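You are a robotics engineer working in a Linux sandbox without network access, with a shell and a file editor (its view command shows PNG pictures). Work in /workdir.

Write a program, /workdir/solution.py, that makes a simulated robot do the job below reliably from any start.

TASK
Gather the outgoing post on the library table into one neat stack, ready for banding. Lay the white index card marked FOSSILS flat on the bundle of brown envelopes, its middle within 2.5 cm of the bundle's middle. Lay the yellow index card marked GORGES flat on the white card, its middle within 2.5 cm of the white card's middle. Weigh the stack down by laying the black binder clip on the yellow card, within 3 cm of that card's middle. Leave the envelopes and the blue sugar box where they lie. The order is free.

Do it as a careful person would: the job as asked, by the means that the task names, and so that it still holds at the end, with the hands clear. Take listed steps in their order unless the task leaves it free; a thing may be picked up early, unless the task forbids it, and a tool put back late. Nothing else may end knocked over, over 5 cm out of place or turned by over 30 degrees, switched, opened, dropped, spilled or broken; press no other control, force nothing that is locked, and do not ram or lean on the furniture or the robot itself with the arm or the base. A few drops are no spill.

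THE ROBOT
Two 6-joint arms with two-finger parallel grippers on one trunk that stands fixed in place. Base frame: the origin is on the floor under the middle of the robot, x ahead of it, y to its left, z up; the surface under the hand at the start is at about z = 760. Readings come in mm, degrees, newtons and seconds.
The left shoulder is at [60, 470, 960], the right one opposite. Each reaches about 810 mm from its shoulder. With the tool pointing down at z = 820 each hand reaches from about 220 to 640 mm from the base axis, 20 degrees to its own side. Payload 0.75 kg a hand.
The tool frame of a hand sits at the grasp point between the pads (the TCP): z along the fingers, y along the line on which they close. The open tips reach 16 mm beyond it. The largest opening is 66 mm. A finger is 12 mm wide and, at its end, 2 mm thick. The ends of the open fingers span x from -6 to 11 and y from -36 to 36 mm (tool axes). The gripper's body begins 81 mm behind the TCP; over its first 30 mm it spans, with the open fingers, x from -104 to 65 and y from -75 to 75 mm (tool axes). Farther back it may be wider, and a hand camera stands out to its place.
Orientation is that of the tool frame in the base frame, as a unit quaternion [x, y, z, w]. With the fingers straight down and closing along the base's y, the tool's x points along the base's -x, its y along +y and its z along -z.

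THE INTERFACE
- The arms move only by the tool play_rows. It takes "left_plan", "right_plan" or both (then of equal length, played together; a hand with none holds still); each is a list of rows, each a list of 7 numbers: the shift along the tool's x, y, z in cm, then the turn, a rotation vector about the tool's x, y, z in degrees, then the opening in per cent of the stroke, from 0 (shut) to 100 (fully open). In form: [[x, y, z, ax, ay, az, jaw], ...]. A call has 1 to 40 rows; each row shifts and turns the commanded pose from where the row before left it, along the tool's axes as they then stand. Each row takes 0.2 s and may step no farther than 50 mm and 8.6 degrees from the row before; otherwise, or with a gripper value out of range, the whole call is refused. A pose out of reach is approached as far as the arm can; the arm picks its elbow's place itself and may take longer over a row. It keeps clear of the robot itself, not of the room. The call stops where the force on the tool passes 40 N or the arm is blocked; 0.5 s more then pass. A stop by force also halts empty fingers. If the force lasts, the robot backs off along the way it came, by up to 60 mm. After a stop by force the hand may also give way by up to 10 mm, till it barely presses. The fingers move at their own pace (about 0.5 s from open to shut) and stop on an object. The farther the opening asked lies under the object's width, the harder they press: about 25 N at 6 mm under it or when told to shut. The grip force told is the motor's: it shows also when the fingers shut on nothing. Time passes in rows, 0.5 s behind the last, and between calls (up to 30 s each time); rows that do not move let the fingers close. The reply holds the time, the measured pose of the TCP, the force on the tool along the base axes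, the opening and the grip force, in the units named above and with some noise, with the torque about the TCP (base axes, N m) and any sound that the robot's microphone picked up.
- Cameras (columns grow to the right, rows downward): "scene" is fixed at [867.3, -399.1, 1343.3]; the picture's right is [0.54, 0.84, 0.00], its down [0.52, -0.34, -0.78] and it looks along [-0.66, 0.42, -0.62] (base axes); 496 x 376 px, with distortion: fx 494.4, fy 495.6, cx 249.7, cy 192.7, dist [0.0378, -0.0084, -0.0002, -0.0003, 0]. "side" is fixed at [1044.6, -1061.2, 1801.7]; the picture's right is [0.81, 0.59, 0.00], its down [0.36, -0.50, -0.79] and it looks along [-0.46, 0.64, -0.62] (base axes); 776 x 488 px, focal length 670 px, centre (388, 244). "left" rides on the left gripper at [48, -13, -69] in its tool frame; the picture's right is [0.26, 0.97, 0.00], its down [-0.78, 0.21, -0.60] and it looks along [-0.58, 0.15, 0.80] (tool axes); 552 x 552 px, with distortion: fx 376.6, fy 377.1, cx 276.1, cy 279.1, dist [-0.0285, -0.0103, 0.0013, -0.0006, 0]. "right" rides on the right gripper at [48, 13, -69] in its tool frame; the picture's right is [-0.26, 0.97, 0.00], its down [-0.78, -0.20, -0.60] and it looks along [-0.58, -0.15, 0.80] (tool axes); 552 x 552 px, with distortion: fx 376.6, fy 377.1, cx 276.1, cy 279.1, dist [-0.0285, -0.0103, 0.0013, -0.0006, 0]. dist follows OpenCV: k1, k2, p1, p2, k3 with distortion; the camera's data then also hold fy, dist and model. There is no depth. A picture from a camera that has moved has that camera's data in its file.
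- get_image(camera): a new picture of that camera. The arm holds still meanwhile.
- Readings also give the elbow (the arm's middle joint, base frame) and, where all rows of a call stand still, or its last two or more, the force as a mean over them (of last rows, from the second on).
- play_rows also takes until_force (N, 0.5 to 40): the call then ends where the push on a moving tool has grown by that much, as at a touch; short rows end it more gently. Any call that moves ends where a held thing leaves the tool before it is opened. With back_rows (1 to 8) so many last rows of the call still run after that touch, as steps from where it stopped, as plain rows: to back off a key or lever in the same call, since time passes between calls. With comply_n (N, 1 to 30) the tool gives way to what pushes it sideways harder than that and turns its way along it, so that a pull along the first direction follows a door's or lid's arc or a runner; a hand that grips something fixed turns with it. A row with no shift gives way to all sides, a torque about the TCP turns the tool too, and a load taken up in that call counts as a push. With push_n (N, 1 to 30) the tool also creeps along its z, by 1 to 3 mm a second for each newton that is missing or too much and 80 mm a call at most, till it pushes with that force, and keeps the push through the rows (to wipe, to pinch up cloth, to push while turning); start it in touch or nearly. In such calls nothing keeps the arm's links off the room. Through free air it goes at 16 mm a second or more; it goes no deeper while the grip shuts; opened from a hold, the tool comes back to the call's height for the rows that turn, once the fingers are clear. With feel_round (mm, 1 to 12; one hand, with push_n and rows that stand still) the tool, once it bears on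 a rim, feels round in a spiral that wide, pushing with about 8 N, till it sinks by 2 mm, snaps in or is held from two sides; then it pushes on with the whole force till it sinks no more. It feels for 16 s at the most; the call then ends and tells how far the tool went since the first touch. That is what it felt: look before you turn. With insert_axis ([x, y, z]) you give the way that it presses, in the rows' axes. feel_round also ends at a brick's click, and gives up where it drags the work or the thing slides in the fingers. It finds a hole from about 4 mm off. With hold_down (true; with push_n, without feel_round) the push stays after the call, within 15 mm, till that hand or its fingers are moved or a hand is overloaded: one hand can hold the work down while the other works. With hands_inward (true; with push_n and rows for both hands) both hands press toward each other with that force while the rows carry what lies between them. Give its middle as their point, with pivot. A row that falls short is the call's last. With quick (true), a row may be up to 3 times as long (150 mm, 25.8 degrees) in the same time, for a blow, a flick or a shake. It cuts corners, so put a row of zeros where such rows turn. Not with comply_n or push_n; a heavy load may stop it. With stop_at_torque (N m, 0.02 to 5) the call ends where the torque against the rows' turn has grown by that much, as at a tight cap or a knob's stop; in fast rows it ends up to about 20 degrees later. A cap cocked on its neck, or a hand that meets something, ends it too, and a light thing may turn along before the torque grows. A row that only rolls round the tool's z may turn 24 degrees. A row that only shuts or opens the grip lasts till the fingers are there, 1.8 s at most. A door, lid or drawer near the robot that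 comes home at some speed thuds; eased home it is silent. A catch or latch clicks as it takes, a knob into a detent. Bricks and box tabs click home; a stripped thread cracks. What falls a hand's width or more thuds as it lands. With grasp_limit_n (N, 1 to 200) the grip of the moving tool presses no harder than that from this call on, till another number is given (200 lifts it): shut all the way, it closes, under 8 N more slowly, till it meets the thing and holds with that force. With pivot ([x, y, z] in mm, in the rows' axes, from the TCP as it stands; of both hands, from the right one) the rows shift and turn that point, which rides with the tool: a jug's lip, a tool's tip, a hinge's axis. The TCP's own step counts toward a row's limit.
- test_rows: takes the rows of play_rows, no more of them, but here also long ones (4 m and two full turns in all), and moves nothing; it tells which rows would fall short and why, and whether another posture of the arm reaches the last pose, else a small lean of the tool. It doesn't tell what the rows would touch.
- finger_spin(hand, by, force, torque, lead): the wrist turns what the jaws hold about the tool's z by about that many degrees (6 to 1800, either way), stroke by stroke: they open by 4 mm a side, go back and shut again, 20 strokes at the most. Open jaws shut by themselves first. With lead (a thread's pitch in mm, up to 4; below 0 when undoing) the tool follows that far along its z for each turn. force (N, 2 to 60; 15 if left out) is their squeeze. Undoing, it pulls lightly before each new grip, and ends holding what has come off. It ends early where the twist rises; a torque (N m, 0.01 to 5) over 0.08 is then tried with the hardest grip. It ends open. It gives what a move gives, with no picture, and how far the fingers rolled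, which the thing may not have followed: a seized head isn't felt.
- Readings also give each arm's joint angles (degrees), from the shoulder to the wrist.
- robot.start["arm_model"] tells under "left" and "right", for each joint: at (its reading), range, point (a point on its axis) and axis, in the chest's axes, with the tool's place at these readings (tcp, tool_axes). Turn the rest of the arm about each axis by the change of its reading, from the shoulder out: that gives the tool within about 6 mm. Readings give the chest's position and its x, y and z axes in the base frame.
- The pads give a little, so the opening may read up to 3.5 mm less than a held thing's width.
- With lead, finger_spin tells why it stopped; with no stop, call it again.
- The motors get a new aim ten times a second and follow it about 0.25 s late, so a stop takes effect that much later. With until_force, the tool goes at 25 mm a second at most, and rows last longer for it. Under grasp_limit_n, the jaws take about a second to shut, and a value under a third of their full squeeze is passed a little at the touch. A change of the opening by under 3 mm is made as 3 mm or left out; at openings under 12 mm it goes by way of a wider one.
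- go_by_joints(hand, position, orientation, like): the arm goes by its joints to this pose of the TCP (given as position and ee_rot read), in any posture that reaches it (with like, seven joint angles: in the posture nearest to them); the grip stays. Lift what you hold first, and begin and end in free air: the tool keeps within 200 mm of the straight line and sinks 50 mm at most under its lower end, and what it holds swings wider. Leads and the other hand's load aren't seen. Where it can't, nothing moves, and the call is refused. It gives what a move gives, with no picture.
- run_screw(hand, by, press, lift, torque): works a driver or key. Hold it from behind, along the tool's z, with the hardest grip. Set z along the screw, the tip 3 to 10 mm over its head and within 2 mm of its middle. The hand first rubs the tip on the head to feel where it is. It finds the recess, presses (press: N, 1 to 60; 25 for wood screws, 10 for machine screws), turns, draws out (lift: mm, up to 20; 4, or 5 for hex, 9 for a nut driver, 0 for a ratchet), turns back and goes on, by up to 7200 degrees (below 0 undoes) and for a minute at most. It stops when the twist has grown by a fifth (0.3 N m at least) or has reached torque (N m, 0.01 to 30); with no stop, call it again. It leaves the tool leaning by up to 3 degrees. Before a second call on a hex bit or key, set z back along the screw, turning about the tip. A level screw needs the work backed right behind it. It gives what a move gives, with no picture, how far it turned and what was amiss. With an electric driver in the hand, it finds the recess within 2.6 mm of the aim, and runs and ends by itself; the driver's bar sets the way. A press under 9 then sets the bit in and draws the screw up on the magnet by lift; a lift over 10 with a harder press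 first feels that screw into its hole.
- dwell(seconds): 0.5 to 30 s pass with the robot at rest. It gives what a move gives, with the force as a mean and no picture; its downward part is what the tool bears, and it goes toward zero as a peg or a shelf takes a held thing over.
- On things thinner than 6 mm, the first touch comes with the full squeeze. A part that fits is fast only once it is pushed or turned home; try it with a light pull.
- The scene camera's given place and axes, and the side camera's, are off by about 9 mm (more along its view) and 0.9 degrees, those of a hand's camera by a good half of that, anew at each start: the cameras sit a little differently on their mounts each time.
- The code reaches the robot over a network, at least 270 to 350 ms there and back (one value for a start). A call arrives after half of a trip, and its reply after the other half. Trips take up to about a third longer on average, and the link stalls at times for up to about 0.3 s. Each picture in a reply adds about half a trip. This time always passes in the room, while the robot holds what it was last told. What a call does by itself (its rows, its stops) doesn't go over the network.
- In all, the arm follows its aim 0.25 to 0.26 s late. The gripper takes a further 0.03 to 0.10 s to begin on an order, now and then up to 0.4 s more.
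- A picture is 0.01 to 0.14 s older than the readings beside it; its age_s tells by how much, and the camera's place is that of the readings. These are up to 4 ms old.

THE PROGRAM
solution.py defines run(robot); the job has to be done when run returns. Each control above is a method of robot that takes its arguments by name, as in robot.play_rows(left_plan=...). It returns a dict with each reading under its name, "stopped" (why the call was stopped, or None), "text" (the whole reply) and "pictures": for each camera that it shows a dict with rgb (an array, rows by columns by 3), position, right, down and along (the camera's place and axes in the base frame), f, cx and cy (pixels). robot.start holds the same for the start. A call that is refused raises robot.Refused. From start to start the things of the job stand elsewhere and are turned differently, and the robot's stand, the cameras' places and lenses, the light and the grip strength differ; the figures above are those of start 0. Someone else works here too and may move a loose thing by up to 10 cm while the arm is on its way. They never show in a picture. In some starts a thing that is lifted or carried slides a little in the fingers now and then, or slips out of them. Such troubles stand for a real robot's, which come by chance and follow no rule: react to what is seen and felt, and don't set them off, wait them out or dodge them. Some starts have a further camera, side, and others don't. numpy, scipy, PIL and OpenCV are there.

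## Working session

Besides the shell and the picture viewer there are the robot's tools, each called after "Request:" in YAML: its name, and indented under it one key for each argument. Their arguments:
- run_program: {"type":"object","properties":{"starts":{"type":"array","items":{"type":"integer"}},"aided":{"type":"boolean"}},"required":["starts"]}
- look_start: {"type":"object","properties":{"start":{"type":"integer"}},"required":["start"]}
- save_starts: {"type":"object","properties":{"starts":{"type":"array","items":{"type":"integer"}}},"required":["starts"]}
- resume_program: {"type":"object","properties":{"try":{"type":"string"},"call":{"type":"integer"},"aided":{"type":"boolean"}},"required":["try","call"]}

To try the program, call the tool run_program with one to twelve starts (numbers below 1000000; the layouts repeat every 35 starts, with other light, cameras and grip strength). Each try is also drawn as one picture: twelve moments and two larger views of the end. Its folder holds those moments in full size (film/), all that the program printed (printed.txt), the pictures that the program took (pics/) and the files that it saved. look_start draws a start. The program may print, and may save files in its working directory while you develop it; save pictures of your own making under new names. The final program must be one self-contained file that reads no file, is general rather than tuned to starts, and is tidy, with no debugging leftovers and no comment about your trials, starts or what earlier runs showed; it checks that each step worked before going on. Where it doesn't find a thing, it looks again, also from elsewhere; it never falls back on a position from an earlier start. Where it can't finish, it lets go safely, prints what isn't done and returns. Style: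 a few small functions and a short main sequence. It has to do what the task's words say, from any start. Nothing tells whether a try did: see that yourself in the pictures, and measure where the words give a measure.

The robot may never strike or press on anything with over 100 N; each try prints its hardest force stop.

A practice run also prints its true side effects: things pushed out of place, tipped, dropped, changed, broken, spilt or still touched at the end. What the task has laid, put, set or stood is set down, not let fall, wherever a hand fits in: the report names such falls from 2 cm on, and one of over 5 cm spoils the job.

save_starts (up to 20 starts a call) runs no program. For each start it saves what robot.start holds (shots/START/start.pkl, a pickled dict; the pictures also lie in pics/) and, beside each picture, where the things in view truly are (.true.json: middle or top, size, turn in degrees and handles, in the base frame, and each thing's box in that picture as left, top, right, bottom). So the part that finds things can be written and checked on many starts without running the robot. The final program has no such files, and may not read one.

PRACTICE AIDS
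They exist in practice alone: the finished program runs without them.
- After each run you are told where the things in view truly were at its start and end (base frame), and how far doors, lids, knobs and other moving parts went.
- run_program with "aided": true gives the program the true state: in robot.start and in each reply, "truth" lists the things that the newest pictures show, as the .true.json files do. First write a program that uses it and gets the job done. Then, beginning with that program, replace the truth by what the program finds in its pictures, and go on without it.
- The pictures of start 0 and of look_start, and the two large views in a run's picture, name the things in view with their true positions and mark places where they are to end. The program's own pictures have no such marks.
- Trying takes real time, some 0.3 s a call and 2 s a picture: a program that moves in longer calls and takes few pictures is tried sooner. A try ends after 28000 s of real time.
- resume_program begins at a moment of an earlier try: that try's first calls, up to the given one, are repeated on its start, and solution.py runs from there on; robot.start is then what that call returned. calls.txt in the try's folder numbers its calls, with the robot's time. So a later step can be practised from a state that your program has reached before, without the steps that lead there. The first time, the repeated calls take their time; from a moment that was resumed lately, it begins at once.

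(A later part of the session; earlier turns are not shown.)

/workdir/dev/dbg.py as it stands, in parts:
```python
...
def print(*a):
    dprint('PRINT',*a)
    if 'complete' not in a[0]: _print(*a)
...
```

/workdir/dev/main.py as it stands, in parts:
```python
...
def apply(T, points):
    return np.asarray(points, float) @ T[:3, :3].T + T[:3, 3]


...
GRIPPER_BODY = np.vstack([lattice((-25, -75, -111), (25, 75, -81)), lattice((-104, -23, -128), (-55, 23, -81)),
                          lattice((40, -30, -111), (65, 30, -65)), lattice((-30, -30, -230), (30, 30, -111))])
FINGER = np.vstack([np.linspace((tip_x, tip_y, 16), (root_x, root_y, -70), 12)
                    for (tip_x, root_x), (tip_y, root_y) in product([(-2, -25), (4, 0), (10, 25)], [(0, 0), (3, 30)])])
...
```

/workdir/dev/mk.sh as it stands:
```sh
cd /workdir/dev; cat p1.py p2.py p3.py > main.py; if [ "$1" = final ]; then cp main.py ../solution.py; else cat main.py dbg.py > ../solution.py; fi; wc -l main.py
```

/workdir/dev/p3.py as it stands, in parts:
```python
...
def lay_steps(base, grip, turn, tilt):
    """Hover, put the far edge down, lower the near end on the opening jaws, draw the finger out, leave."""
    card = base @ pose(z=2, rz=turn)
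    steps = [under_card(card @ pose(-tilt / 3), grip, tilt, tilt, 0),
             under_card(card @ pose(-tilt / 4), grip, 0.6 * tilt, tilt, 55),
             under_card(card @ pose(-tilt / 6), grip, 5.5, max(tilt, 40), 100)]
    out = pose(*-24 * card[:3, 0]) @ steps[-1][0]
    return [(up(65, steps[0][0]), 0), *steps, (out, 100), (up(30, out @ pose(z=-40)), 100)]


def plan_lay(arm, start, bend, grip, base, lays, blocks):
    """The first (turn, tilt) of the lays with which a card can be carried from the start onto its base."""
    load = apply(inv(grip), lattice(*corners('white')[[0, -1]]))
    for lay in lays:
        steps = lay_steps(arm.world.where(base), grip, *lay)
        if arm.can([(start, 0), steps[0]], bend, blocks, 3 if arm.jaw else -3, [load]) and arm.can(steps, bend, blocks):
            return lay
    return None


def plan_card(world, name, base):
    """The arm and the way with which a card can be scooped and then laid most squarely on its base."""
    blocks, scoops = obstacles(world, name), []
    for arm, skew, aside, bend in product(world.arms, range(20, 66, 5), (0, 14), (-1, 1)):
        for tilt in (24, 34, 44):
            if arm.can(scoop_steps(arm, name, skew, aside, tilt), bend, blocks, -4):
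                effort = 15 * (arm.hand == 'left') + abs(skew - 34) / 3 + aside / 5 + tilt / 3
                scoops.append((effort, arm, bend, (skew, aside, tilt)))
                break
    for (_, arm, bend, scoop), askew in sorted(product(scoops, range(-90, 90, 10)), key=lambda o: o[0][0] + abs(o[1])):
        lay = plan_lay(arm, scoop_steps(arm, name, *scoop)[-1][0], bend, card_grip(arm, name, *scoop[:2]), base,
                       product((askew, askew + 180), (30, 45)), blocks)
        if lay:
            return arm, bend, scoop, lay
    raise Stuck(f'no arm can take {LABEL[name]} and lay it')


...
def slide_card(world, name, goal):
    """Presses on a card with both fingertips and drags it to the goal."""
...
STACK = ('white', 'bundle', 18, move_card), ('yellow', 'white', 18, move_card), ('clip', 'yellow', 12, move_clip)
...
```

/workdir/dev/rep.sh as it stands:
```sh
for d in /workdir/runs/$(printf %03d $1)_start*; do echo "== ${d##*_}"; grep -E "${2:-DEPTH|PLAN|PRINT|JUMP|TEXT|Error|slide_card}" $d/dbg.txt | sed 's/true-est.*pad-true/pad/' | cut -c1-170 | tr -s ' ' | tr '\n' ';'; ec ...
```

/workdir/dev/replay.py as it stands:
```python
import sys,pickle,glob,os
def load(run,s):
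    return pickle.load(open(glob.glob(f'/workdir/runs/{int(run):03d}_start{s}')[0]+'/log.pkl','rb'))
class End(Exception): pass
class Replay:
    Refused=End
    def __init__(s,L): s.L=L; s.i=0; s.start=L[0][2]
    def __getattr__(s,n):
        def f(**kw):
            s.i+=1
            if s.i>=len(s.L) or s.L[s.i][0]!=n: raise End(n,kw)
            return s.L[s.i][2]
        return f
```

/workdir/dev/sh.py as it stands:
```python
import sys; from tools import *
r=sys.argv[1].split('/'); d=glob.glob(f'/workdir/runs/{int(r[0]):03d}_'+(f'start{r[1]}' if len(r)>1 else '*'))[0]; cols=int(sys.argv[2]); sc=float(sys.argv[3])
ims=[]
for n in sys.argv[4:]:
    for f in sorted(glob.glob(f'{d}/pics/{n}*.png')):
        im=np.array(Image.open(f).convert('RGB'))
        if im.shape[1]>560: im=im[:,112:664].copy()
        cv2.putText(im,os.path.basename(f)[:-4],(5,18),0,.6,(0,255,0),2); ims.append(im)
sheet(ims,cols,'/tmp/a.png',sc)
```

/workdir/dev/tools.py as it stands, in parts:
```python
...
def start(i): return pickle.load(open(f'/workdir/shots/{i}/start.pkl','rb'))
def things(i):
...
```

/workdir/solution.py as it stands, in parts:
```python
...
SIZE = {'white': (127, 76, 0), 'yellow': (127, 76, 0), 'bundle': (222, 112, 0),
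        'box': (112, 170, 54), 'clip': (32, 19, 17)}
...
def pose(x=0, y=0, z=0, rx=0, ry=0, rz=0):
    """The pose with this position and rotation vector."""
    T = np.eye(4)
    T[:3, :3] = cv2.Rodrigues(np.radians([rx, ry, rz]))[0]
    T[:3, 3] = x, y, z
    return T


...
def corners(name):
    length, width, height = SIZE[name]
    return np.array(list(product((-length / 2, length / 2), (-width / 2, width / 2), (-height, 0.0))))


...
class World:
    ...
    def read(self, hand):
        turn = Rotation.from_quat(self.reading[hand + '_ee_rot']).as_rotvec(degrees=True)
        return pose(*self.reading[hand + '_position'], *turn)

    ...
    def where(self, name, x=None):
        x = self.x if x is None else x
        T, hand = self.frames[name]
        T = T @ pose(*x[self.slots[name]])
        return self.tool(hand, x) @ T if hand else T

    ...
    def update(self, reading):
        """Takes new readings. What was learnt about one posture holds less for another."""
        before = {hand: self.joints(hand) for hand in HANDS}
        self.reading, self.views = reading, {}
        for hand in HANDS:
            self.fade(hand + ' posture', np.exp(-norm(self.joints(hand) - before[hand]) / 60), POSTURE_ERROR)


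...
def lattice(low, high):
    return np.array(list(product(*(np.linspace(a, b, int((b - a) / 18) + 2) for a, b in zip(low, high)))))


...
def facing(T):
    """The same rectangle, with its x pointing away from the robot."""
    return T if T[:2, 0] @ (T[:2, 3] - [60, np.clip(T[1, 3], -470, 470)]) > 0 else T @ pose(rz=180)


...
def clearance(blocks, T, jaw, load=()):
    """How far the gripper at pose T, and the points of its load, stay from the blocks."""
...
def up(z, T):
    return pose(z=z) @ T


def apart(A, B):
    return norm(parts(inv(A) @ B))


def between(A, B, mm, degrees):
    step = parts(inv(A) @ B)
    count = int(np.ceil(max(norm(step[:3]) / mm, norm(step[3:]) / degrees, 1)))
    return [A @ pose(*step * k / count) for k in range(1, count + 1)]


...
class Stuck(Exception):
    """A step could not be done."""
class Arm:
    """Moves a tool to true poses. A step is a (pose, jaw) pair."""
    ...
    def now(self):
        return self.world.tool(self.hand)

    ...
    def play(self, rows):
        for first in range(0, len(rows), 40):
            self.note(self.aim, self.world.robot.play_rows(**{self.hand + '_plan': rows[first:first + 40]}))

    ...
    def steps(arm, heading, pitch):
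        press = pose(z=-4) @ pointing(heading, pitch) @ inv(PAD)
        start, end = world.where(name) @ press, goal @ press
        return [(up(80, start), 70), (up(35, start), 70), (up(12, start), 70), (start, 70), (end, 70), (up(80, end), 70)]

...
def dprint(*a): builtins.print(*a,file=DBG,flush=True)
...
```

Request:
run_program:
  starts: [4,8,13,17,19,21,23,28]
  aided: true

```text
start 4: the program ran to its end; ended at 120 s after 73 calls; force stops 0; side effects: none; picture: runs/013_start4/film.png
truly, at the start (base frame, mm): index card middle [470.0, 119.0, 815.0], turned 0.0 degrees; bundle of envelopes middle [349.0, -183.0, 767.0], turned 135.0 degrees; index card middle [470.0, 29.0, 815.0], turned 0.0 degrees; binder clip middle [369.0, 40.0, 768.0], turned 59.0 degrees; sugar box middle [483.0, 84.0, 787.0], turned -90.0 degrees; eraser middle [580.0, 304.0, 766.0], turned -90.0 degrees; mug middle [640.0, -210.0, 807.0], turned -70.0 degrees; teaspoon middle [540.0, -320.0, 767.0], turned -85.0 degrees; kitchen scale tare button middle [744.0, 85.0, 779.0], slid to -0.0 (shut 0.0, open 2.0)
truly, at the end (base frame, mm): index card middle [351.0, -184.0, 775.0], turned 115.0 degrees; bundle of envelopes middle [349.0, -183.0, 767.0], turned 135.0 degrees; index card middle [353.0, -185.0, 778.0], turned 114.0 degrees; binder clip middle [339.0, -173.0, 787.0], turned 59.0 degrees; teaspoon middle [540.0, -320.0, 767.0], turned -85.0 degrees; mug middle [640.0, -210.0, 807.0], turned -70.0 degrees; sugar box middle [483.0, 84.0, 787.0], turned -90.0 degrees; mug middle [690.0, -350.0, 807.0], turned -120.0 degrees; kettle switch middle [767.0, -231.0, 798.0], turned to 0.0 degrees (shut 0.0, open 14.0); eraser middle [580.0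, 304.0, 766.0], turned -90.0 degrees; book middle [610.0, -530.0, 775.0], turned -179.0 degrees
truly, parts that move: kitchen scale tare button slides from 0 (shut) to 2 (open) mm: -0 at the start, -0 to -0 on the way, -0 at the end; kettle switch turns from 0 (shut) to 14 (open) degrees: 0 at the start, 0 to 0 on the way, 0 at the end

start 8: the program ran to its end; ended at 112 s after 67 calls; force stops 0; side effects: none; picture: runs/013_start8/film.png
truly, at the start (base frame, mm): index card middle [470.0, 140.0, 815.0], turned 0.0 degrees; bundle of envelopes middle [349.0, -125.0, 767.0], turned -16.0 degrees; index card middle [470.0, 50.0, 815.0], turned 0.0 degrees; binder clip middle [351.0, 14.0, 768.0], turned -57.0 degrees; sugar box middle [483.0, 105.0, 787.0], turned -90.0 degrees; mug middle [640.0, -210.0, 807.0], turned -70.0 degrees; teaspoon middle [540.0, -320.0, 767.0], turned -85.0 degrees; eraser middle [580.0, 325.0, 766.0], turned -90.0 degrees
truly, at the end (base frame, mm): index card middle [340.0, -126.0, 775.0], turned -20.0 degrees; bundle of envelopes middle [341.0, -120.0, 767.0], turned -15.0 degrees; index card middle [336.0, -125.0, 778.0], turned -20.0 degrees; binder clip middle [347.0, -116.0, 787.0], turned -57.0 degrees; sugar box middle [483.0, 105.0, 787.0], turned -90.0 degrees; mug middle [640.0, -210.0, 807.0], turned -70.0 degrees; teaspoon middle [540.0, -320.0, 767.0], turned -85.0 degrees; mug middle [690.0, -350.0, 807.0], turned -120.0 degrees; eraser middle [580.0, 325.0, 766.0], turned -90.0 degrees; kettle switch middle [767.0, -231.0, 798.0], turned to 0.0 degrees (shut 0.0, open 14.0)
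truly, parts that move: kitchen scale tare button slides from 0 (shut) to 2 (open) mm: -0 at the start, -0 to -0 on the way, -0 at the end; kettle switch turns from 0 (shut) to 14 (open) degrees: 0 at the start, 0 to 0 on the way, 0 at the end

start 13: the program ran to its end; ended at 111 s after 72 calls; force stops 0; side effects: none; picture: runs/013_start13/film.png
truly, at the start (base frame, mm): index card middle [420.0, 124.0, 815.0], turned 0.0 degrees; bundle of envelopes middle [344.0, -182.0, 767.0], turned -172.0 degrees; index card middle [420.0, 34.0, 815.0], turned 0.0 degrees; binder clip middle [346.0, 71.0, 768.0], turned 1.0 degrees; sugar box middle [433.0, 89.0, 787.0], turned -90.0 degrees; eraser middle [530.0, 309.0, 766.0], turned -90.0 degrees; mug middle [590.0, -260.0, 807.0], turned -70.0 degrees; ink pad middle [750.0, 280.0, 768.0], turned -90.0 degrees; kitchen scale tare button middle [694.0, 35.0, 779.0], slid to -0.0 (shut 0.0, open 2.0)
truly, at the end (base frame, mm): index card middle [344.0, -183.0, 775.0], turned 19.0 degrees; bundle of envelopes middle [344.0, -182.0, 767.0], turned -172.0 degrees; index card middle [342.0, -183.0, 778.0], turned 20.0 degrees; binder clip middle [341.0, -165.0, 787.0], turned 2.0 degrees; mug middle [590.0, -260.0, 807.0], turned -70.0 degrees; teaspoon middle [490.0, -370.0, 767.0], turned -85.0 degrees; sugar box middle [433.0, 89.0, 787.0], turned -90.0 degrees; mug middle [640.0, -400.0, 807.0], turned -120.0 degrees; kettle switch middle [717.0, -281.0, 798.0], turned to 0.0 degrees (shut 0.0, open 14.0); eraser middle [530.0, 309.0, 766.0], turned -90.0 degrees; milk jug middle [750.0, -110.0, 810.0], turned 90.0 degrees; kitchen scale tare button middle [694.0, 35.0, 779.0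], slid to -0.0 (shut 0.0, open 2.0)
truly, parts that move: kitchen scale tare button slides from 0 (shut) to 2 (open) mm: -0 at the start, -0 to -0 on the way, -0 at the end; kettle switch turns from 0 (shut) to 14 (open) degrees: 0 at the start, 0 to 0 on the way, 0 at the end

start 17: the program ran to its end; ended at 149 s after 94 calls; force stops 0; side effects: none; picture: runs/013_start17/film.png
truly, at the start (base frame, mm): index card middle [419.0, 195.0, 815.0], turned 0.0 degrees; bundle of envelopes middle [407.0, -123.0, 767.0], turned -99.0 degrees; index card middle [419.0, 105.0, 815.0], turned 0.0 degrees; binder clip middle [318.0, 166.0, 768.0], turned 89.0 degrees; sugar box middle [432.0, 160.0, 787.0], turned -90.0 degrees; eraser middle [530.0, 380.0, 766.0], turned -90.0 degrees; mug middle [640.0, -310.0, 807.0], turned -70.0 degrees; kitchen scale tare button middle [744.0, -15.0, 779.0], slid to -0.0 (shut 0.0, open 2.0)
truly, at the end (base frame, mm): index card middle [408.0, -131.0, 775.0], turned -89.0 degrees; bundle of envelopes middle [407.0, -123.0, 767.0], turned -99.0 degrees; index card middle [408.0, -131.0, 778.0], turned -90.0 degrees; binder clip middle [395.0, -130.0, 787.0], turned 89.0 degrees; mug middle [640.0, -310.0, 807.0], turned -70.0 degrees; sugar box middle [432.0, 160.0, 787.0], turned -90.0 degrees; teaspoon middle [540.0, -420.0, 767.0], turned -85.0 degrees; kitchen scale tare button middle [744.0, -15.0, 779.0], slid to -0.0 (shut 0.0, open 2.0); eraser middle [530.0, 380.0, 766.0], turned -90.0 degrees; milk jug middle [800.0, -160.0, 810.0], turned 90.0 degrees; kettle switch middle [767.0, -331.0, 798.0], turned to 0.0 degrees (shut 0.0, open 14.0); mug middle [690.0, -450.0, 807.0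], turned -120.0 degrees
truly, parts that move: kitchen scale tare button slides from 0 (shut) to 2 (open) mm: -0 at the start, -0 to -0 on the way, -0 at the end; kettle switch turns from 0 (shut) to 14 (open) degrees: 0 at the start, 0 to 0 on the way, 0 at the end

start 19: the program ran to its end; ended at 113 s after 68 calls; force stops 0; side effects: none; picture: runs/013_start19/film.png
truly, at the start (base frame, mm): index card middle [385.0, 145.0, 815.0], turned 0.0 degrees; bundle of envelopes middle [360.0, -124.0, 767.0], turned 144.0 degrees; index card middle [385.0, 55.0, 815.0], turned 0.0 degrees; binder clip middle [288.0, 62.0, 768.0], turned -90.0 degrees; eraser middle [496.0, 330.0, 766.0], turned -90.0 degrees; sugar box middle [398.0, 110.0, 787.0], turned -90.0 degrees; mug middle [590.0, -360.0, 807.0], turned -70.0 degrees; kitchen scale tare button middle [694.0, -65.0, 779.0], slid to -0.0 (shut 0.0, open 2.0); book middle [570.0, 560.0, 775.0], turned 38.0 degrees; ink pad middle [750.0, 180.0, 768.0], turned -90.0 degrees; milk jug middle [750.0, -210.0, 810.0], turned 90.0 degrees; teaspoon middle [490.0, -470.0, 767.0], turned -85.0 degrees; kettle switch middle [717.0, -381.0, 798.0], turned to 0.0 degrees (shut 0.0, open 14.0); kitchen scale middle [780.0, -10.0, 769.0], turned -90.0 degrees
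truly, at the end (base frame, mm): index card middle [362.0, -124.0, 775.0], turned -68.0 degrees; bundle of envelopes middle [360.0, -124.0, 767.0], turned 144.0 degrees; index card middle [363.0, -126.0, 778.0], turned -68.0 degrees; binder clip middle [378.0, -126.0, 787.0], turned -90.0 degrees; sugar box middle [398.0, 110.0, 787.0], turned -90.0 degrees; mug middle [590.0, -360.0, 807.0], turned -70.0 degrees; kitchen scale tare button middle [694.0, -65.0, 779.0], slid to -0.0 (shut 0.0, open 2.0); eraser middle [496.0, 330.0, 766.0], turned -90.0 degrees; teaspoon middle [490.0, -470.0, 767.0], turned -85.0 degrees; milk jug middle [750.0, -210.0, 810.0], turned 90.0 degrees; kettle switch middle [717.0, -381.0, 798.0], turned to 0.0 degrees (shut 0.0, open 14.0); kitchen scale middle [780.0, -10.0, 769.0], turned -90.0 degrees
truly, parts that move: kitchen scale tare button slides from 0 (shut) to 2 (open) mm: -0 at the start, -0 to -0 on the way, -0 at the end; kettle switch turns from 0 (shut) to 14 (open) degrees: 0 at the start, 0 to 0 on the way, 0 at the end

start 21: the program ran to its end; ended at 122 s after 73 calls; force stops 0; side effects: none; picture: runs/013_start21/film.png
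truly, at the start (base frame, mm): index card middle [420.0, 177.0, 815.0], turned 0.0 degrees; bundle of envelopes middle [319.0, -118.0, 767.0], turned 55.0 degrees; index card middle [420.0, 87.0, 815.0], turned 0.0 degrees; binder clip middle [340.0, 94.0, 768.0], turned -168.0 degrees; sugar box middle [433.0, 142.0, 787.0], turned -90.0 degrees; eraser middle [530.0, 362.0, 766.0], turned -90.0 degrees; mug middle [590.0, -160.0, 807.0], turned -70.0 degrees; teaspoon middle [490.0, -270.0, 767.0], turned -85.0 degrees
truly, at the end (base frame, mm): index card middle [321.0, -119.0, 775.0], turned 55.0 degrees; bundle of envelopes middle [319.0, -118.0, 767.0], turned 55.0 degrees; index card middle [323.0, -119.0, 778.0], turned 56.0 degrees; binder clip middle [326.0, -132.0, 787.0], turned -168.0 degrees; sugar box middle [433.0, 142.0, 787.0], turned -90.0 degrees; mug middle [590.0, -160.0, 807.0], turned -70.0 degrees; teaspoon middle [490.0, -270.0, 767.0], turned -85.0 degrees; mug middle [640.0, -300.0, 807.0], turned -120.0 degrees; book middle [560.0, -480.0, 775.0], turned -179.0 degrees; kettle switch middle [717.0, -181.0, 798.0], turned to 0.0 degrees (shut 0.0, open 14.0); milk jug middle [750.0, -10.0, 810.0], turned 90.0 degrees; kitchen scale tare button middle [694.0, 135.0, 779.0], slid to -0.0 (shut 0.0, open 2.0)
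truly, parts that move: kitchen scale tare button slides from 0 (shut) to 2 (open) mm: -0 at the start, -0 to -0 on the way, -0 at the end; kettle switch turns from 0 (shut) to 14 (open) degrees: 0 at the start, 0 to 0 on the way, 0 at the end

start 23: the program ran to its end; ended at 120 s after 74 calls; force stops 0; side effects: none; picture: runs/013_start23/film.png
truly, at the start (base frame, mm): index card middle [420.0, 124.0, 815.0], turned 0.0 degrees; bundle of envelopes middle [317.0, -173.0, 767.0], turned 166.0 degrees; index card middle [420.0, 34.0, 815.0], turned 0.0 degrees; binder clip middle [252.0, 87.0, 768.0], turned -138.0 degrees; sugar box middle [433.0, 89.0, 787.0], turned -90.0 degrees; eraser middle [530.0, 309.0, 766.0], turned -90.0 degrees; kitchen scale tare button middle [694.0, 35.0, 779.0], slid to -0.0 (shut 0.0, open 2.0); ink pad middle [750.0, 280.0, 768.0], turned -90.0 degrees; mug middle [590.0, -260.0, 807.0], turned -70.0 degrees
truly, at the end (base frame, mm): index card middle [317.0, -174.0, 775.0], turned 38.0 degrees; bundle of envelopes middle [317.0, -173.0, 767.0], turned 166.0 degrees; index card middle [316.0, -173.0, 778.0], turned 38.0 degrees; binder clip middle [327.0, -184.0, 787.0], turned -138.0 degrees; mug middle [590.0, -260.0, 807.0], turned -70.0 degrees; teaspoon middle [490.0, -370.0, 767.0], turned -85.0 degrees; sugar box middle [433.0, 89.0, 787.0], turned -90.0 degrees; mug middle [640.0, -400.0, 807.0], turned -120.0 degrees; eraser middle [530.0, 309.0, 766.0], turned -90.0 degrees; kettle switch middle [717.0, -281.0, 798.0], turned to 0.0 degrees (shut 0.0, open 14.0); milk jug middle [750.0, -110.0, 810.0], turned 90.0 degrees; kitchen scale tare button middle [694.0, 35.0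, 779.0], slid to -0.0 (shut 0.0, open 2.0)
truly, parts that move: kitchen scale tare button slides from 0 (shut) to 2 (open) mm: -0 at the start, -0 to -0 on the way, -0 at the end; kettle switch turns from 0 (shut) to 14 (open) degrees: 0 at the start, 0 to 0 on the way, 0 at the end

start 28: the program ran to its end; ended at 116 s after 68 calls; force stops 0; side effects: none; picture: runs/013_start28/film.png
truly, at the start (base frame, mm): index card middle [420.0, 103.0, 815.0], turned 0.0 degrees; bundle of envelopes middle [324.0, -180.0, 767.0], turned 134.0 degrees; index card middle [420.0, 13.0, 815.0], turned 0.0 degrees; binder clip middle [235.0, -12.0, 768.0], turned 41.0 degrees; sugar box middle [433.0, 68.0, 787.0], turned -90.0 degrees; mug middle [590.0, -260.0, 807.0], turned -70.0 degrees; eraser middle [530.0, 288.0, 766.0], turned -90.0 degrees; teaspoon middle [490.0, -370.0, 767.0], turned -85.0 degrees
truly, at the end (base frame, mm): index card middle [325.0, -182.0, 775.0], turned 102.0 degrees; bundle of envelopes middle [324.0, -180.0, 767.0], turned 134.0 degrees; index card middle [326.0, -181.0, 778.0], turned 101.0 degrees; binder clip middle [318.0, -161.0, 787.0], turned 29.0 degrees; mug middle [590.0, -260.0, 807.0], turned -70.0 degrees; teaspoon middle [490.0, -370.0, 767.0], turned -85.0 degrees; sugar box middle [433.0, 68.0, 787.0], turned -90.0 degrees; mug middle [640.0, -400.0, 807.0], turned -120.0 degrees; kettle switch middle [717.0, -281.0, 798.0], turned to 0.0 degrees (shut 0.0, open 14.0); eraser middle [530.0, 288.0, 766.0], turned -90.0 degrees; milk jug middle [750.0, -110.0, 810.0], turned 90.0 degrees; kitchen scale tare button middle [694.0, 35.0, 779.0], slid to -0.0 (shut 0.0, open 2.0)
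truly, parts that move: kitchen scale tare button slides from 0 (shut) to 2 (open) mm: -0 at the start, -0 to -0 on the way, -0 at the end; kettle switch turns from 0 (shut) to 14 (open) degrees: 0 at the start, 0 to 0 on the way, 0 at the end
```

```bash
cd /workdir/dev; sh rep.sh 13
```

```text
== start13
 PLAN r -1 (45, 0, 24) (10, 30) oh 19; DEPTH 16 1.9; PLAN r -1 (45, 0, 24) (0, 30) oh 18; DEPTH 11 1.8; PLAN r [ 0.2 0. -1. ] 64;PRINT The stack is complete.;
== start17
 PLAN r 1 (35, 0, 24) (190, 45) oh 18; DEPTH 12 1.9; PLAN r 1 (35, 0, 24) (0, 30) oh 21; DEPTH 15 1.9; PLAN l [ 0. 0. -1.] 100; PLAN r [ 0. 0. -1.] 100;PRINT The stack is complete.;
== start19
 PLAN r -1 (20, 14, 44) (-30, 45) oh 12; DEPTH 13 2.0; PLAN r -1 (20, 14, 34) (0, 45) oh 19; DEPTH 15 2.0; PLAN r [ 0. 0. -1.] 100;PRINT The stack is complete.;
== start21
 PLAN r -1 (35, 0, 24) (0, 30) oh 18; DEPTH 14 1.7; PLAN r -1 (35, 0, 24) (0, 30) oh 19; DEPTH 16 1.9; PLAN l [ 0.1 -0.3 -1. ] 64;PRINT The stack is complete.;
== start23
 PLAN r -1 (45, 0, 24) (50, 30) oh 18; DEPTH 13 1.9; PLAN r -1 (40, 0, 24) (0, 30) oh 20; DEPTH 15 1.8; PLAN r [ 0. 0.3 -1. ] 100;PRINT The stack is complete.;
== start28
 PLAN r -1 (25, 14, 24) (150, 30) oh 18; DEPTH 17 2.1; PLAN r -1 (25, 14, 24) (0, 30) oh 18; DEPTH 15 2.1; PLAN r [ 0. 0.3 -1. ] 100;PRINT The stack is complete.;
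== start4
 PLAN r -1 (20, 0, 24) (160, 30) oh 17; DEPTH 16 1.9; PLAN r -1 (20, 14, 24) (0, 30) oh 19; DEPTH 15 2.3; PLAN r [ 0.1 0. -1. ] 100;PRINT The stack is complete.;
== start8
 PLAN l -1 (55, 0, 24) (0, 30) oh 17; DEPTH 12 2.0; JUMP right bundle (339,-122,773;-15); PLAN l -1 (50, 0, 24) (0, 30) oh 18; DEPTH 10 1.7; JUMP side yellow (337,-126,779;-21); PLAN r [ 0. 0. -1.] 100;PRINT The stack is complete.;
```

```bash
cd /workdir/runs; sed -n '/> lay_card white/,/> plan_card yellow/p' 013_start8/dbg.txt | cut -c1-200; sed -n '/> plan_clip/,$p' 013_start28/dbg.txt | cut -c1-200;  cd ../dev; python3 - <<'EOF'
from replay import load
import numpy as np
L=load(13,8)
for i,(n,kw,r) in enumerate(L[:30]):
    if n=='play_rows' and i>14: print(i,len(list(kw.values())[0]),r['left_position'],r['left_ft_force'],r['left_finger_gap'],r['left_joint angles'])
EOF
```

```text
> lay_card white bundle
      TRUE index card [ 349 -125  872] -15 tilt 31
  reach#9 left [301.8 -97.6 899.1] err[-0.8  1.  -1.   0.2  0.4  0.1] q[ 61  34 101 -20 -29 133]
      TRUE index card [ 349 -126  872] -16 tilt 31
  look#12 sc.bu4 sc.wh8 si.bu5 si.wh6 ri.bu9 ri.wh8 | bu(347,-127,774;-16) wh(348,-126,874;-16) | dTCP r[-1.1  1.7 -0.2] l[ 2.2 -0.2  2.4]
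      TRUE index card [ 346 -126  817] -15 tilt 30
  reach#13 left [300.5 -98.7 846.6] err[-0.3 -0.1 -0.3  0.2  0.   0.1] q[ 62  42 100 -15 -35 128]
  look#16 sc.wh6 si.bu6 si.wh6 ri.bu7 ri.wh8 | bu(347,-127,774;-16) wh(345,-127,820;-16) | dTCP
      TRUE index card [ 345 -130  806] -20 tilt 29
  reach#17 left [299.8 -98.8 834.5] err[-1.5 -0.3  0.1 -0.3  0.1 -0. ] q[ 62  44 100 -16 -38 127]
  DEPTH 12 2.0
      TRUE index card [ 344 -130  803] -20 tilt 27
  grip#18 left 15 gap 9.8 at [299.7 -98.7 834.2]
      TRUE index card [ 340 -126  775] -20 tilt 0
      TRUE bundle of envelopes [ 341 -120  767] -15 tilt 0
> find white
  JUMP right bundle (339,-122,773;-15)
  look#24 sc.ye9 sc.wh5 sc.bo5 si.ye9 si.wh7 si.bo4 ri.bu9! ri.ye9 ri.wh9 ri.bo4 le.bu6 le.wh8 | bo(479,98,814;-1) bu(338,-121,773;-15) wh(338,-127,777;-20) ye(468,46,816;-0) | dTCP r[0.7 1.9 1.3] l[-
> find yellow
> plan_card yellow white
> plan_clip yellow
  PLAN r [ 0.   0.3 -1. ] 100
  travel#50 right [252.6 -43.7 850.8] err[ 0.4 -2.1 -2.5 -0.3  0.  -0.2] q[ 61  25  96  12  49 -61]
  look#51 ri.cl5 | cl(241,-26,777;29) | dTCP
  reach#52 right [244.4 -32.7 810.6] err[-0.4 -0.1  0.7  0.1  0.   0.2] q[ 62  31  96  14  45 -67]
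  look#53 ri.cl4 | cl(241,-26,777;30) | dTCP
  reach#54 right [241.7 -25.4 781.1] err[ 0.9  0.5  0.2  0.2 -0.1  0.1] q[ 63  35  95  15  41 -68]
      TRUE binder clip [236  -7 768] 29 tilt 0
  grip#55 right 0 gap 30.8 at [241.7 -25.2 781. ]
      TRUE binder clip [233  -8 840] 29 tilt 0
      TRUE binder clip [ 318 -162  854] 29 tilt 0
      TRUE binder clip [ 319 -163  854] 29 tilt 0
  look#59 sc.bu8 sc.ye9 | bu(321,-179,772;-47) ye(323,-180,779;101) | dTCP
      TRUE binder clip [ 319 -164  800] 29 tilt 1
      TRUE binder clip [ 317 -163  796] 29 tilt 0
  reach#61 right [ 322.9 -180.6  809.6] err[-0.4 -0.2 -0.6 -0.1  0.4  0.1] q[ 40  22 112  18  44 -93]
      TRUE index card [ 326 -181  779] 101 tilt 0
      TRUE binder clip [ 318 -161  787] 29 tilt 0
      TRUE index card [ 326 -181  778] 101 tilt 0
  grip#63 right 70 gap 46.0 at [ 324.3 -178.9  800. ]
> find clip
  look#68 sc.bu8 sc.ye9 sc.bo7 sc.cl6 si.bu6 si.ye8 si.bo3 si.cl6 ri.ye7 ri.bo3 ri.cl5 le.bu8 le.ye7 le.bo5 le.cl3 | bo(428,65,814;-2) bu(320,-179,772;-47) cl(322,-173,794;25) ye(322,-180,779;101) | d
PRINT The stack is complete.
cpu 25
17 2 [316.1, -90.0, 830.6] [-5.7, 9.2, 7.6] 2.0 [62.2, 44.3, 0.0, 100.0, -16.1, -38.1, 127.9]
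18 2 [316.1, -89.9, 830.3] [-6.2, 10.0, 5.1] 9.8 [62.2, 44.3, 0.0, 100.0, -16.3, -38.1, 127.9]
19 6 [308.1, -86.3, 813.2] [7.6, -12.3, -9.2] 65.8 [61.8, 44.5, 0.0, 99.7, -23.5, -33.6, 142.0]
20 7 [298.5, -49.3, 897.1] [4.8, -11.0, -9.0] 65.8 [60.7, 27.8, 0.0, 111.1, -28.3, -29.4, 146.9]
27 7 [413.3, 81.2, 839.7] [-5.6, 8.1, 7.3] 65.8 [45.1, 30.8, 0.0, 121.5, -11.2, -38.5, 111.1]
29 4 [439.4, 68.8, 826.7] [-9.3, 6.9, 5.2] 65.8 [43.6, 35.5, 0.0, 114.7, -14.1, -36.5, 112.9]
```

```bash
cd /workdir/dev; export OMP_NUM_THREADS=1 OPENBLAS_NUM_THREADS=1; cat > t24.py <<'EOF'
import sys,glob
from replay import *
run,s=sys.argv[1:3]
src=open(glob.glob(f'/workdir/runs/{int(run):03d}_start{s}')[0]+'/solution.py').read().split('# ---------------------------------------------------------------- DEBUG')[0]
exec(src); np.set_printoptions(suppress=True,linewidth=200,precision=1)
_m=Arm.move
def move(a,steps,mm=30):
    _m(a,steps,mm)
    if mm==11 and len(steps)==3:
        B=[(a.world.where('bundle'),400,400)]
        print('planned',[round(clearance(B,T,j),1) for T,j in steps],'actual',round(clearance(B,a.now(),100),1),(a.now()-steps[-1][0])[:3,3], 'bundle z',a.world.where('bundle')[2,3].round(1))
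Arm.move=move
R=Replay(load(run,s)); R.Refused=KeyError
try: globals()['run'](R)
except End: pass
EOF
sed -i 's/^run,s=sys.argv\[1:3\]/rn,s=sys.argv[1:3]/; s/int(run)/int(rn)/; s/load(run,s)/load(rn,s)/' t24.py; for s in 8 13 17 23; do python3 t24.py 13 $s; done
```

```text
planned [np.float64(-8.0), np.float64(-12.3), np.float64(-12.3)] actual -10.2 [1.7 0.5 2.3] bundle z 773.6
planned [np.float64(7.3), np.float64(5.8), np.float64(5.8)] actual 5.8 [ 0.8  0.2 -0.2] bundle z 772.5
The stack is complete.
planned [np.float64(-4.7), np.float64(-4.5), np.float64(-4.5)] actual -1.7 [3.4 1.5 4.4] bundle z 773.2
planned [np.float64(4.8), np.float64(4.0), np.float64(4.0)] actual 5.9 [3.2 0.9 3.4] bundle z 771.9
The stack is complete.
planned [np.float64(47.9), np.float64(7.6), np.float64(7.6)] actual 6.4 [-0.3 -0.4 -1.1] bundle z 773.7
planned [np.float64(12.3), np.float64(11.5), np.float64(11.5)] actual 10.8 [-0.3 -0.8 -0.7] bundle z 772.6
The stack is complete.
planned [np.float64(-0.1), np.float64(-0.8), np.float64(-0.8)] actual 1.7 [3.9 1.  3. ] bundle z 773.5
planned [np.float64(10.6), np.float64(11.8), np.float64(11.9)] actual 14.3 [2.  2.1 3.1] bundle z 772.1
The stack is complete.
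```

```bash
cd /workdir/dev; export OMP_NUM_THREADS=1 OPENBLAS_NUM_THREADS=1; python3 - <<'EOF'
s=open('t24.py').read()
a=s.index("        B=[("); b=s.index("Arm.move=move")
s=s[:a]+"""        Bn=a.world.where('bundle'); f=FINGER+[0,33,0]; out=''
        for nm,P in (('finger',np.vstack([f,f*[1,-1,1]])),('body',GRIPPER_BODY)):
          for T in (steps[1][0],a.now()):
            L=apply(inv(Bn)@T,P); o=np.c_[abs(L[:,:2])-[111,56],L[:,2]]; d=norm(np.maximum(o,0),axis=1)+np.minimum(o.max(1),0); k=d.argmin()
            out+=f'{nm} {d[k]:.1f} at tool{P[k]} bundle{L[k]} | '
        print(out)
"""+s[b:]
open('t24.py','w').write(s)
EOF
python3 t24.py 13 8; cp /workdir/runs/013_start8/film.png /tmp/f.png; ls /workdir/runs/013_start8/film | head -20; python3 sh.py 13/8 3 0.8 019 020 021 022 025 026 027 028
```

```text
finger 4.8 at tool[-16.6  53.2 -38.7] bundle[-79.6  56.3   4.7] | finger 7.1 at tool[-16.6  53.2 -38.7] bundle[-102.    57.3    7. ] | body 31.4 at tool[  8.3  75.  -81. ] bundle[-127.8   76.8   16.4] | body 42.8 at tool[ -8.3  58.3 -81. ] bundle[-129.    87.4   22.8] | 
finger 11.7 at tool[-2. 36. 16.] bundle[-54.8   3.1  11.7] | finger 11.6 at tool[-2. 36. 16.] bundle[-78.2   5.5  11.6] | body 37.8 at tool[ -8.3  75.  -81. ] bundle[-120.3   84.    23.6] | body 49.4 at tool[-25.  75. -81.] bundle[-133.6   97.    15.8] | 
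The stack is complete.
00_0s.png
01_15s.png
02_25s.png
03_37s.png
04_46s.png
05_58s.png
06_58s.png
07_68s.png
08_84s.png
09_95s.png
10_107s.png
11_112s.png
```

View /workdir/runs/013_start8/film.png

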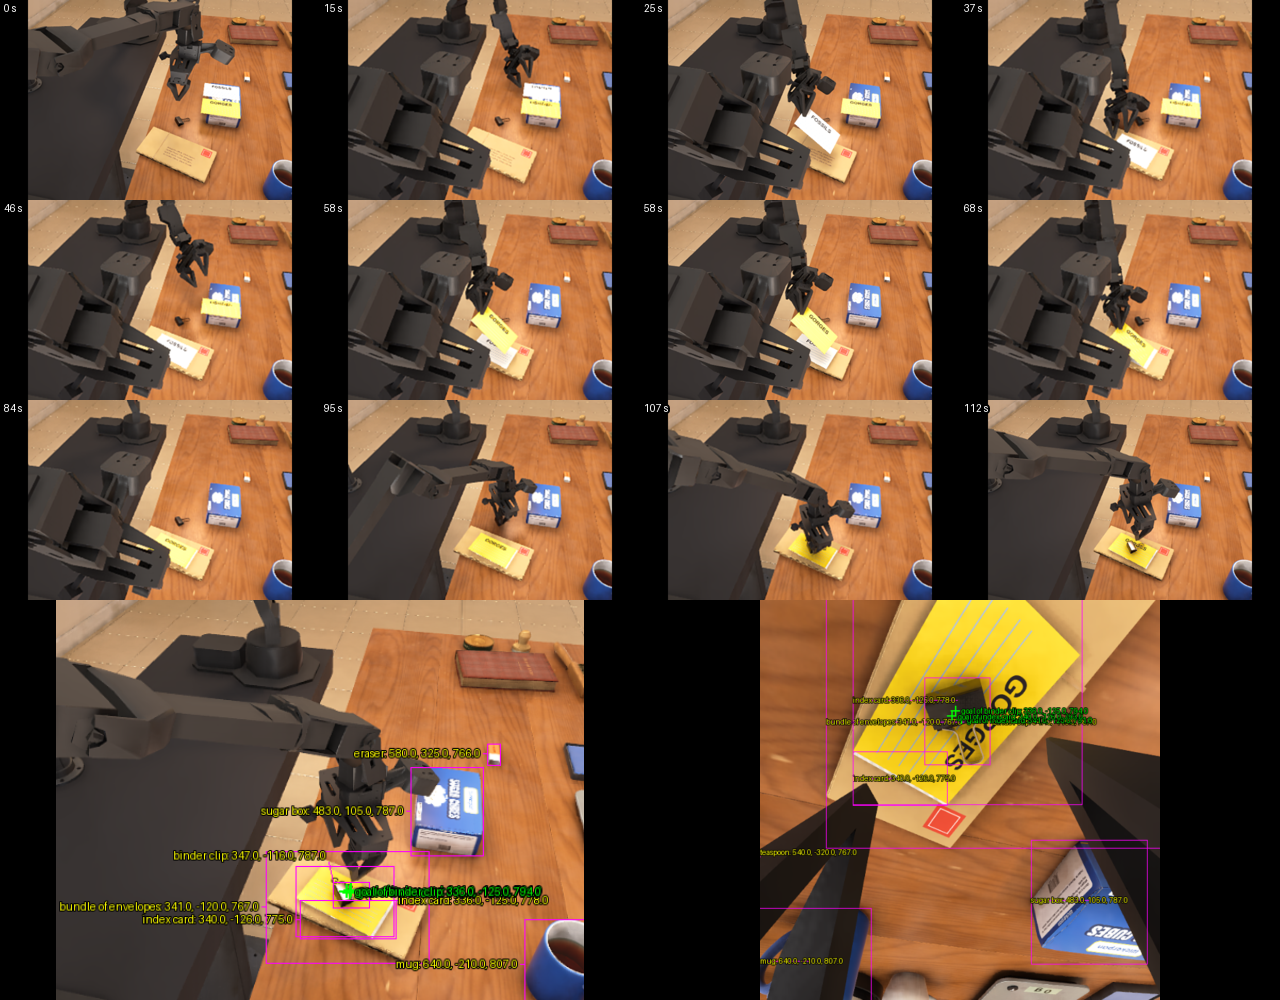

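```bash
cd /workdir/dev; export OMP_NUM_THREADS=1 OPENBLAS_NUM_THREADS=1; python3 - <<'EOF'
s=open('p3.py').read()
s=s.replace("grip, 5.5, max(tilt, 40), 100)]","grip, 6.5, max(tilt, 40), 100)]")
s=s.replace("""    load = apply(inv(grip), lattice(*corners('white')[[0, -1]]))
""","""    load = apply(inv(grip), lattice(*corners('white')[[0, -1]]))
    blocks = blocks + [(up(7 if arm.jaw else 3, arm.world.where('bundle')), *SIZE['bundle'][:2])]
""")
s=s.replace("abs(skew - 34) / 3 + aside / 5","(skew - 33) ** 2 / 20 + aside / 5")
open('p3.py','w').write(s)
from tools import *
F={1:'white_off',5:'yellow_off',6:'pushed',10:'drop_hover',11:'drop_box',14:'drop_clip'}
open('fault.py','w').write('''
FAULTS=%r
_run2=run
def run(robot):
    b=[t['centre'] for t in robot.start['truth'] if t['name']=='bundle of envelopes'][0]
    fault=[FAULTS.get((round(b[0]),round(b[1])))]; dprint('PRINT FAULT',fault)
    G=globals(); ls,mc,tc,ss=G['lay_steps'],G['move_card'],G['take_card'],G['set_steps']; cur=[None]
    def lay_steps(base,*a):
        if (fault[0],cur[0])==('white_off','white'): base=base@pose(32,14)
        if (fault[0],cur[0])==('yellow_off','yellow'): base=base@pose(20,-14)
        return ls(base,*a)
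    def move_card(w,n,base):
        cur[0]=n
        if fault[0]=='pushed':
            fault[0]=None; return slide_card(w,n,facing(w.where(n))@pose(25,5,rz=-10))
        mc(w,n,base)
        if fault[0]==n+'_off': fault[0]=None
    def drop(arm):
        fault[0]=None; arm.play([[0]*6+[100]]*3); arm.play([[0]*6+[0]]*3); raise Stuck('injected slip')
    def take_card(arm,*a):
        tc(arm,*a)
        if fault[0]=='drop_box': arm.move([(pose(0,-30)@arm.now(),0)]); drop(arm)
    rc=Arm.reach; mv=Arm.move
    def reach(s,g,j,*a):
        rc(s,g,j,*a)
        if fault[0]=='drop_hover' and j==0: drop(s)
    def move(s,steps,mm=30):
        if fault[0]=='drop_clip' and mm==25 and s.world.frames.get('clip',(0,0))[1]:
            mv(s,[(between(s.now(),steps[0][0],1e-1*apart(s.now(),steps[0][0]),90)[3],0)],mm); drop(s)
        mv(s,steps,mm)
    Arm.reach=reach; Arm.move=move
    G.update(lay_steps=lay_steps,take_card=take_card,STACK=tuple((*x[:3],move_card if x[3] is mc else x[3]) for x in STACK))
    _run2(robot)
''' % {tuple(round(x) for x in things(i)['bundle']['centre'][:2]):f for i,f in F.items()})
EOF
sh mk.sh; cat fault.py >> ../solution.py; head -3 fault.py
```

```text
859 main.py

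FAULTS={(422, -175): 'white_off', (385, -149): 'yellow_off', (370, -211): 'pushed', (385, -155): 'drop_hover', (361, -136): 'drop_box', (473, -213): 'drop_clip'}
_run2=run
```

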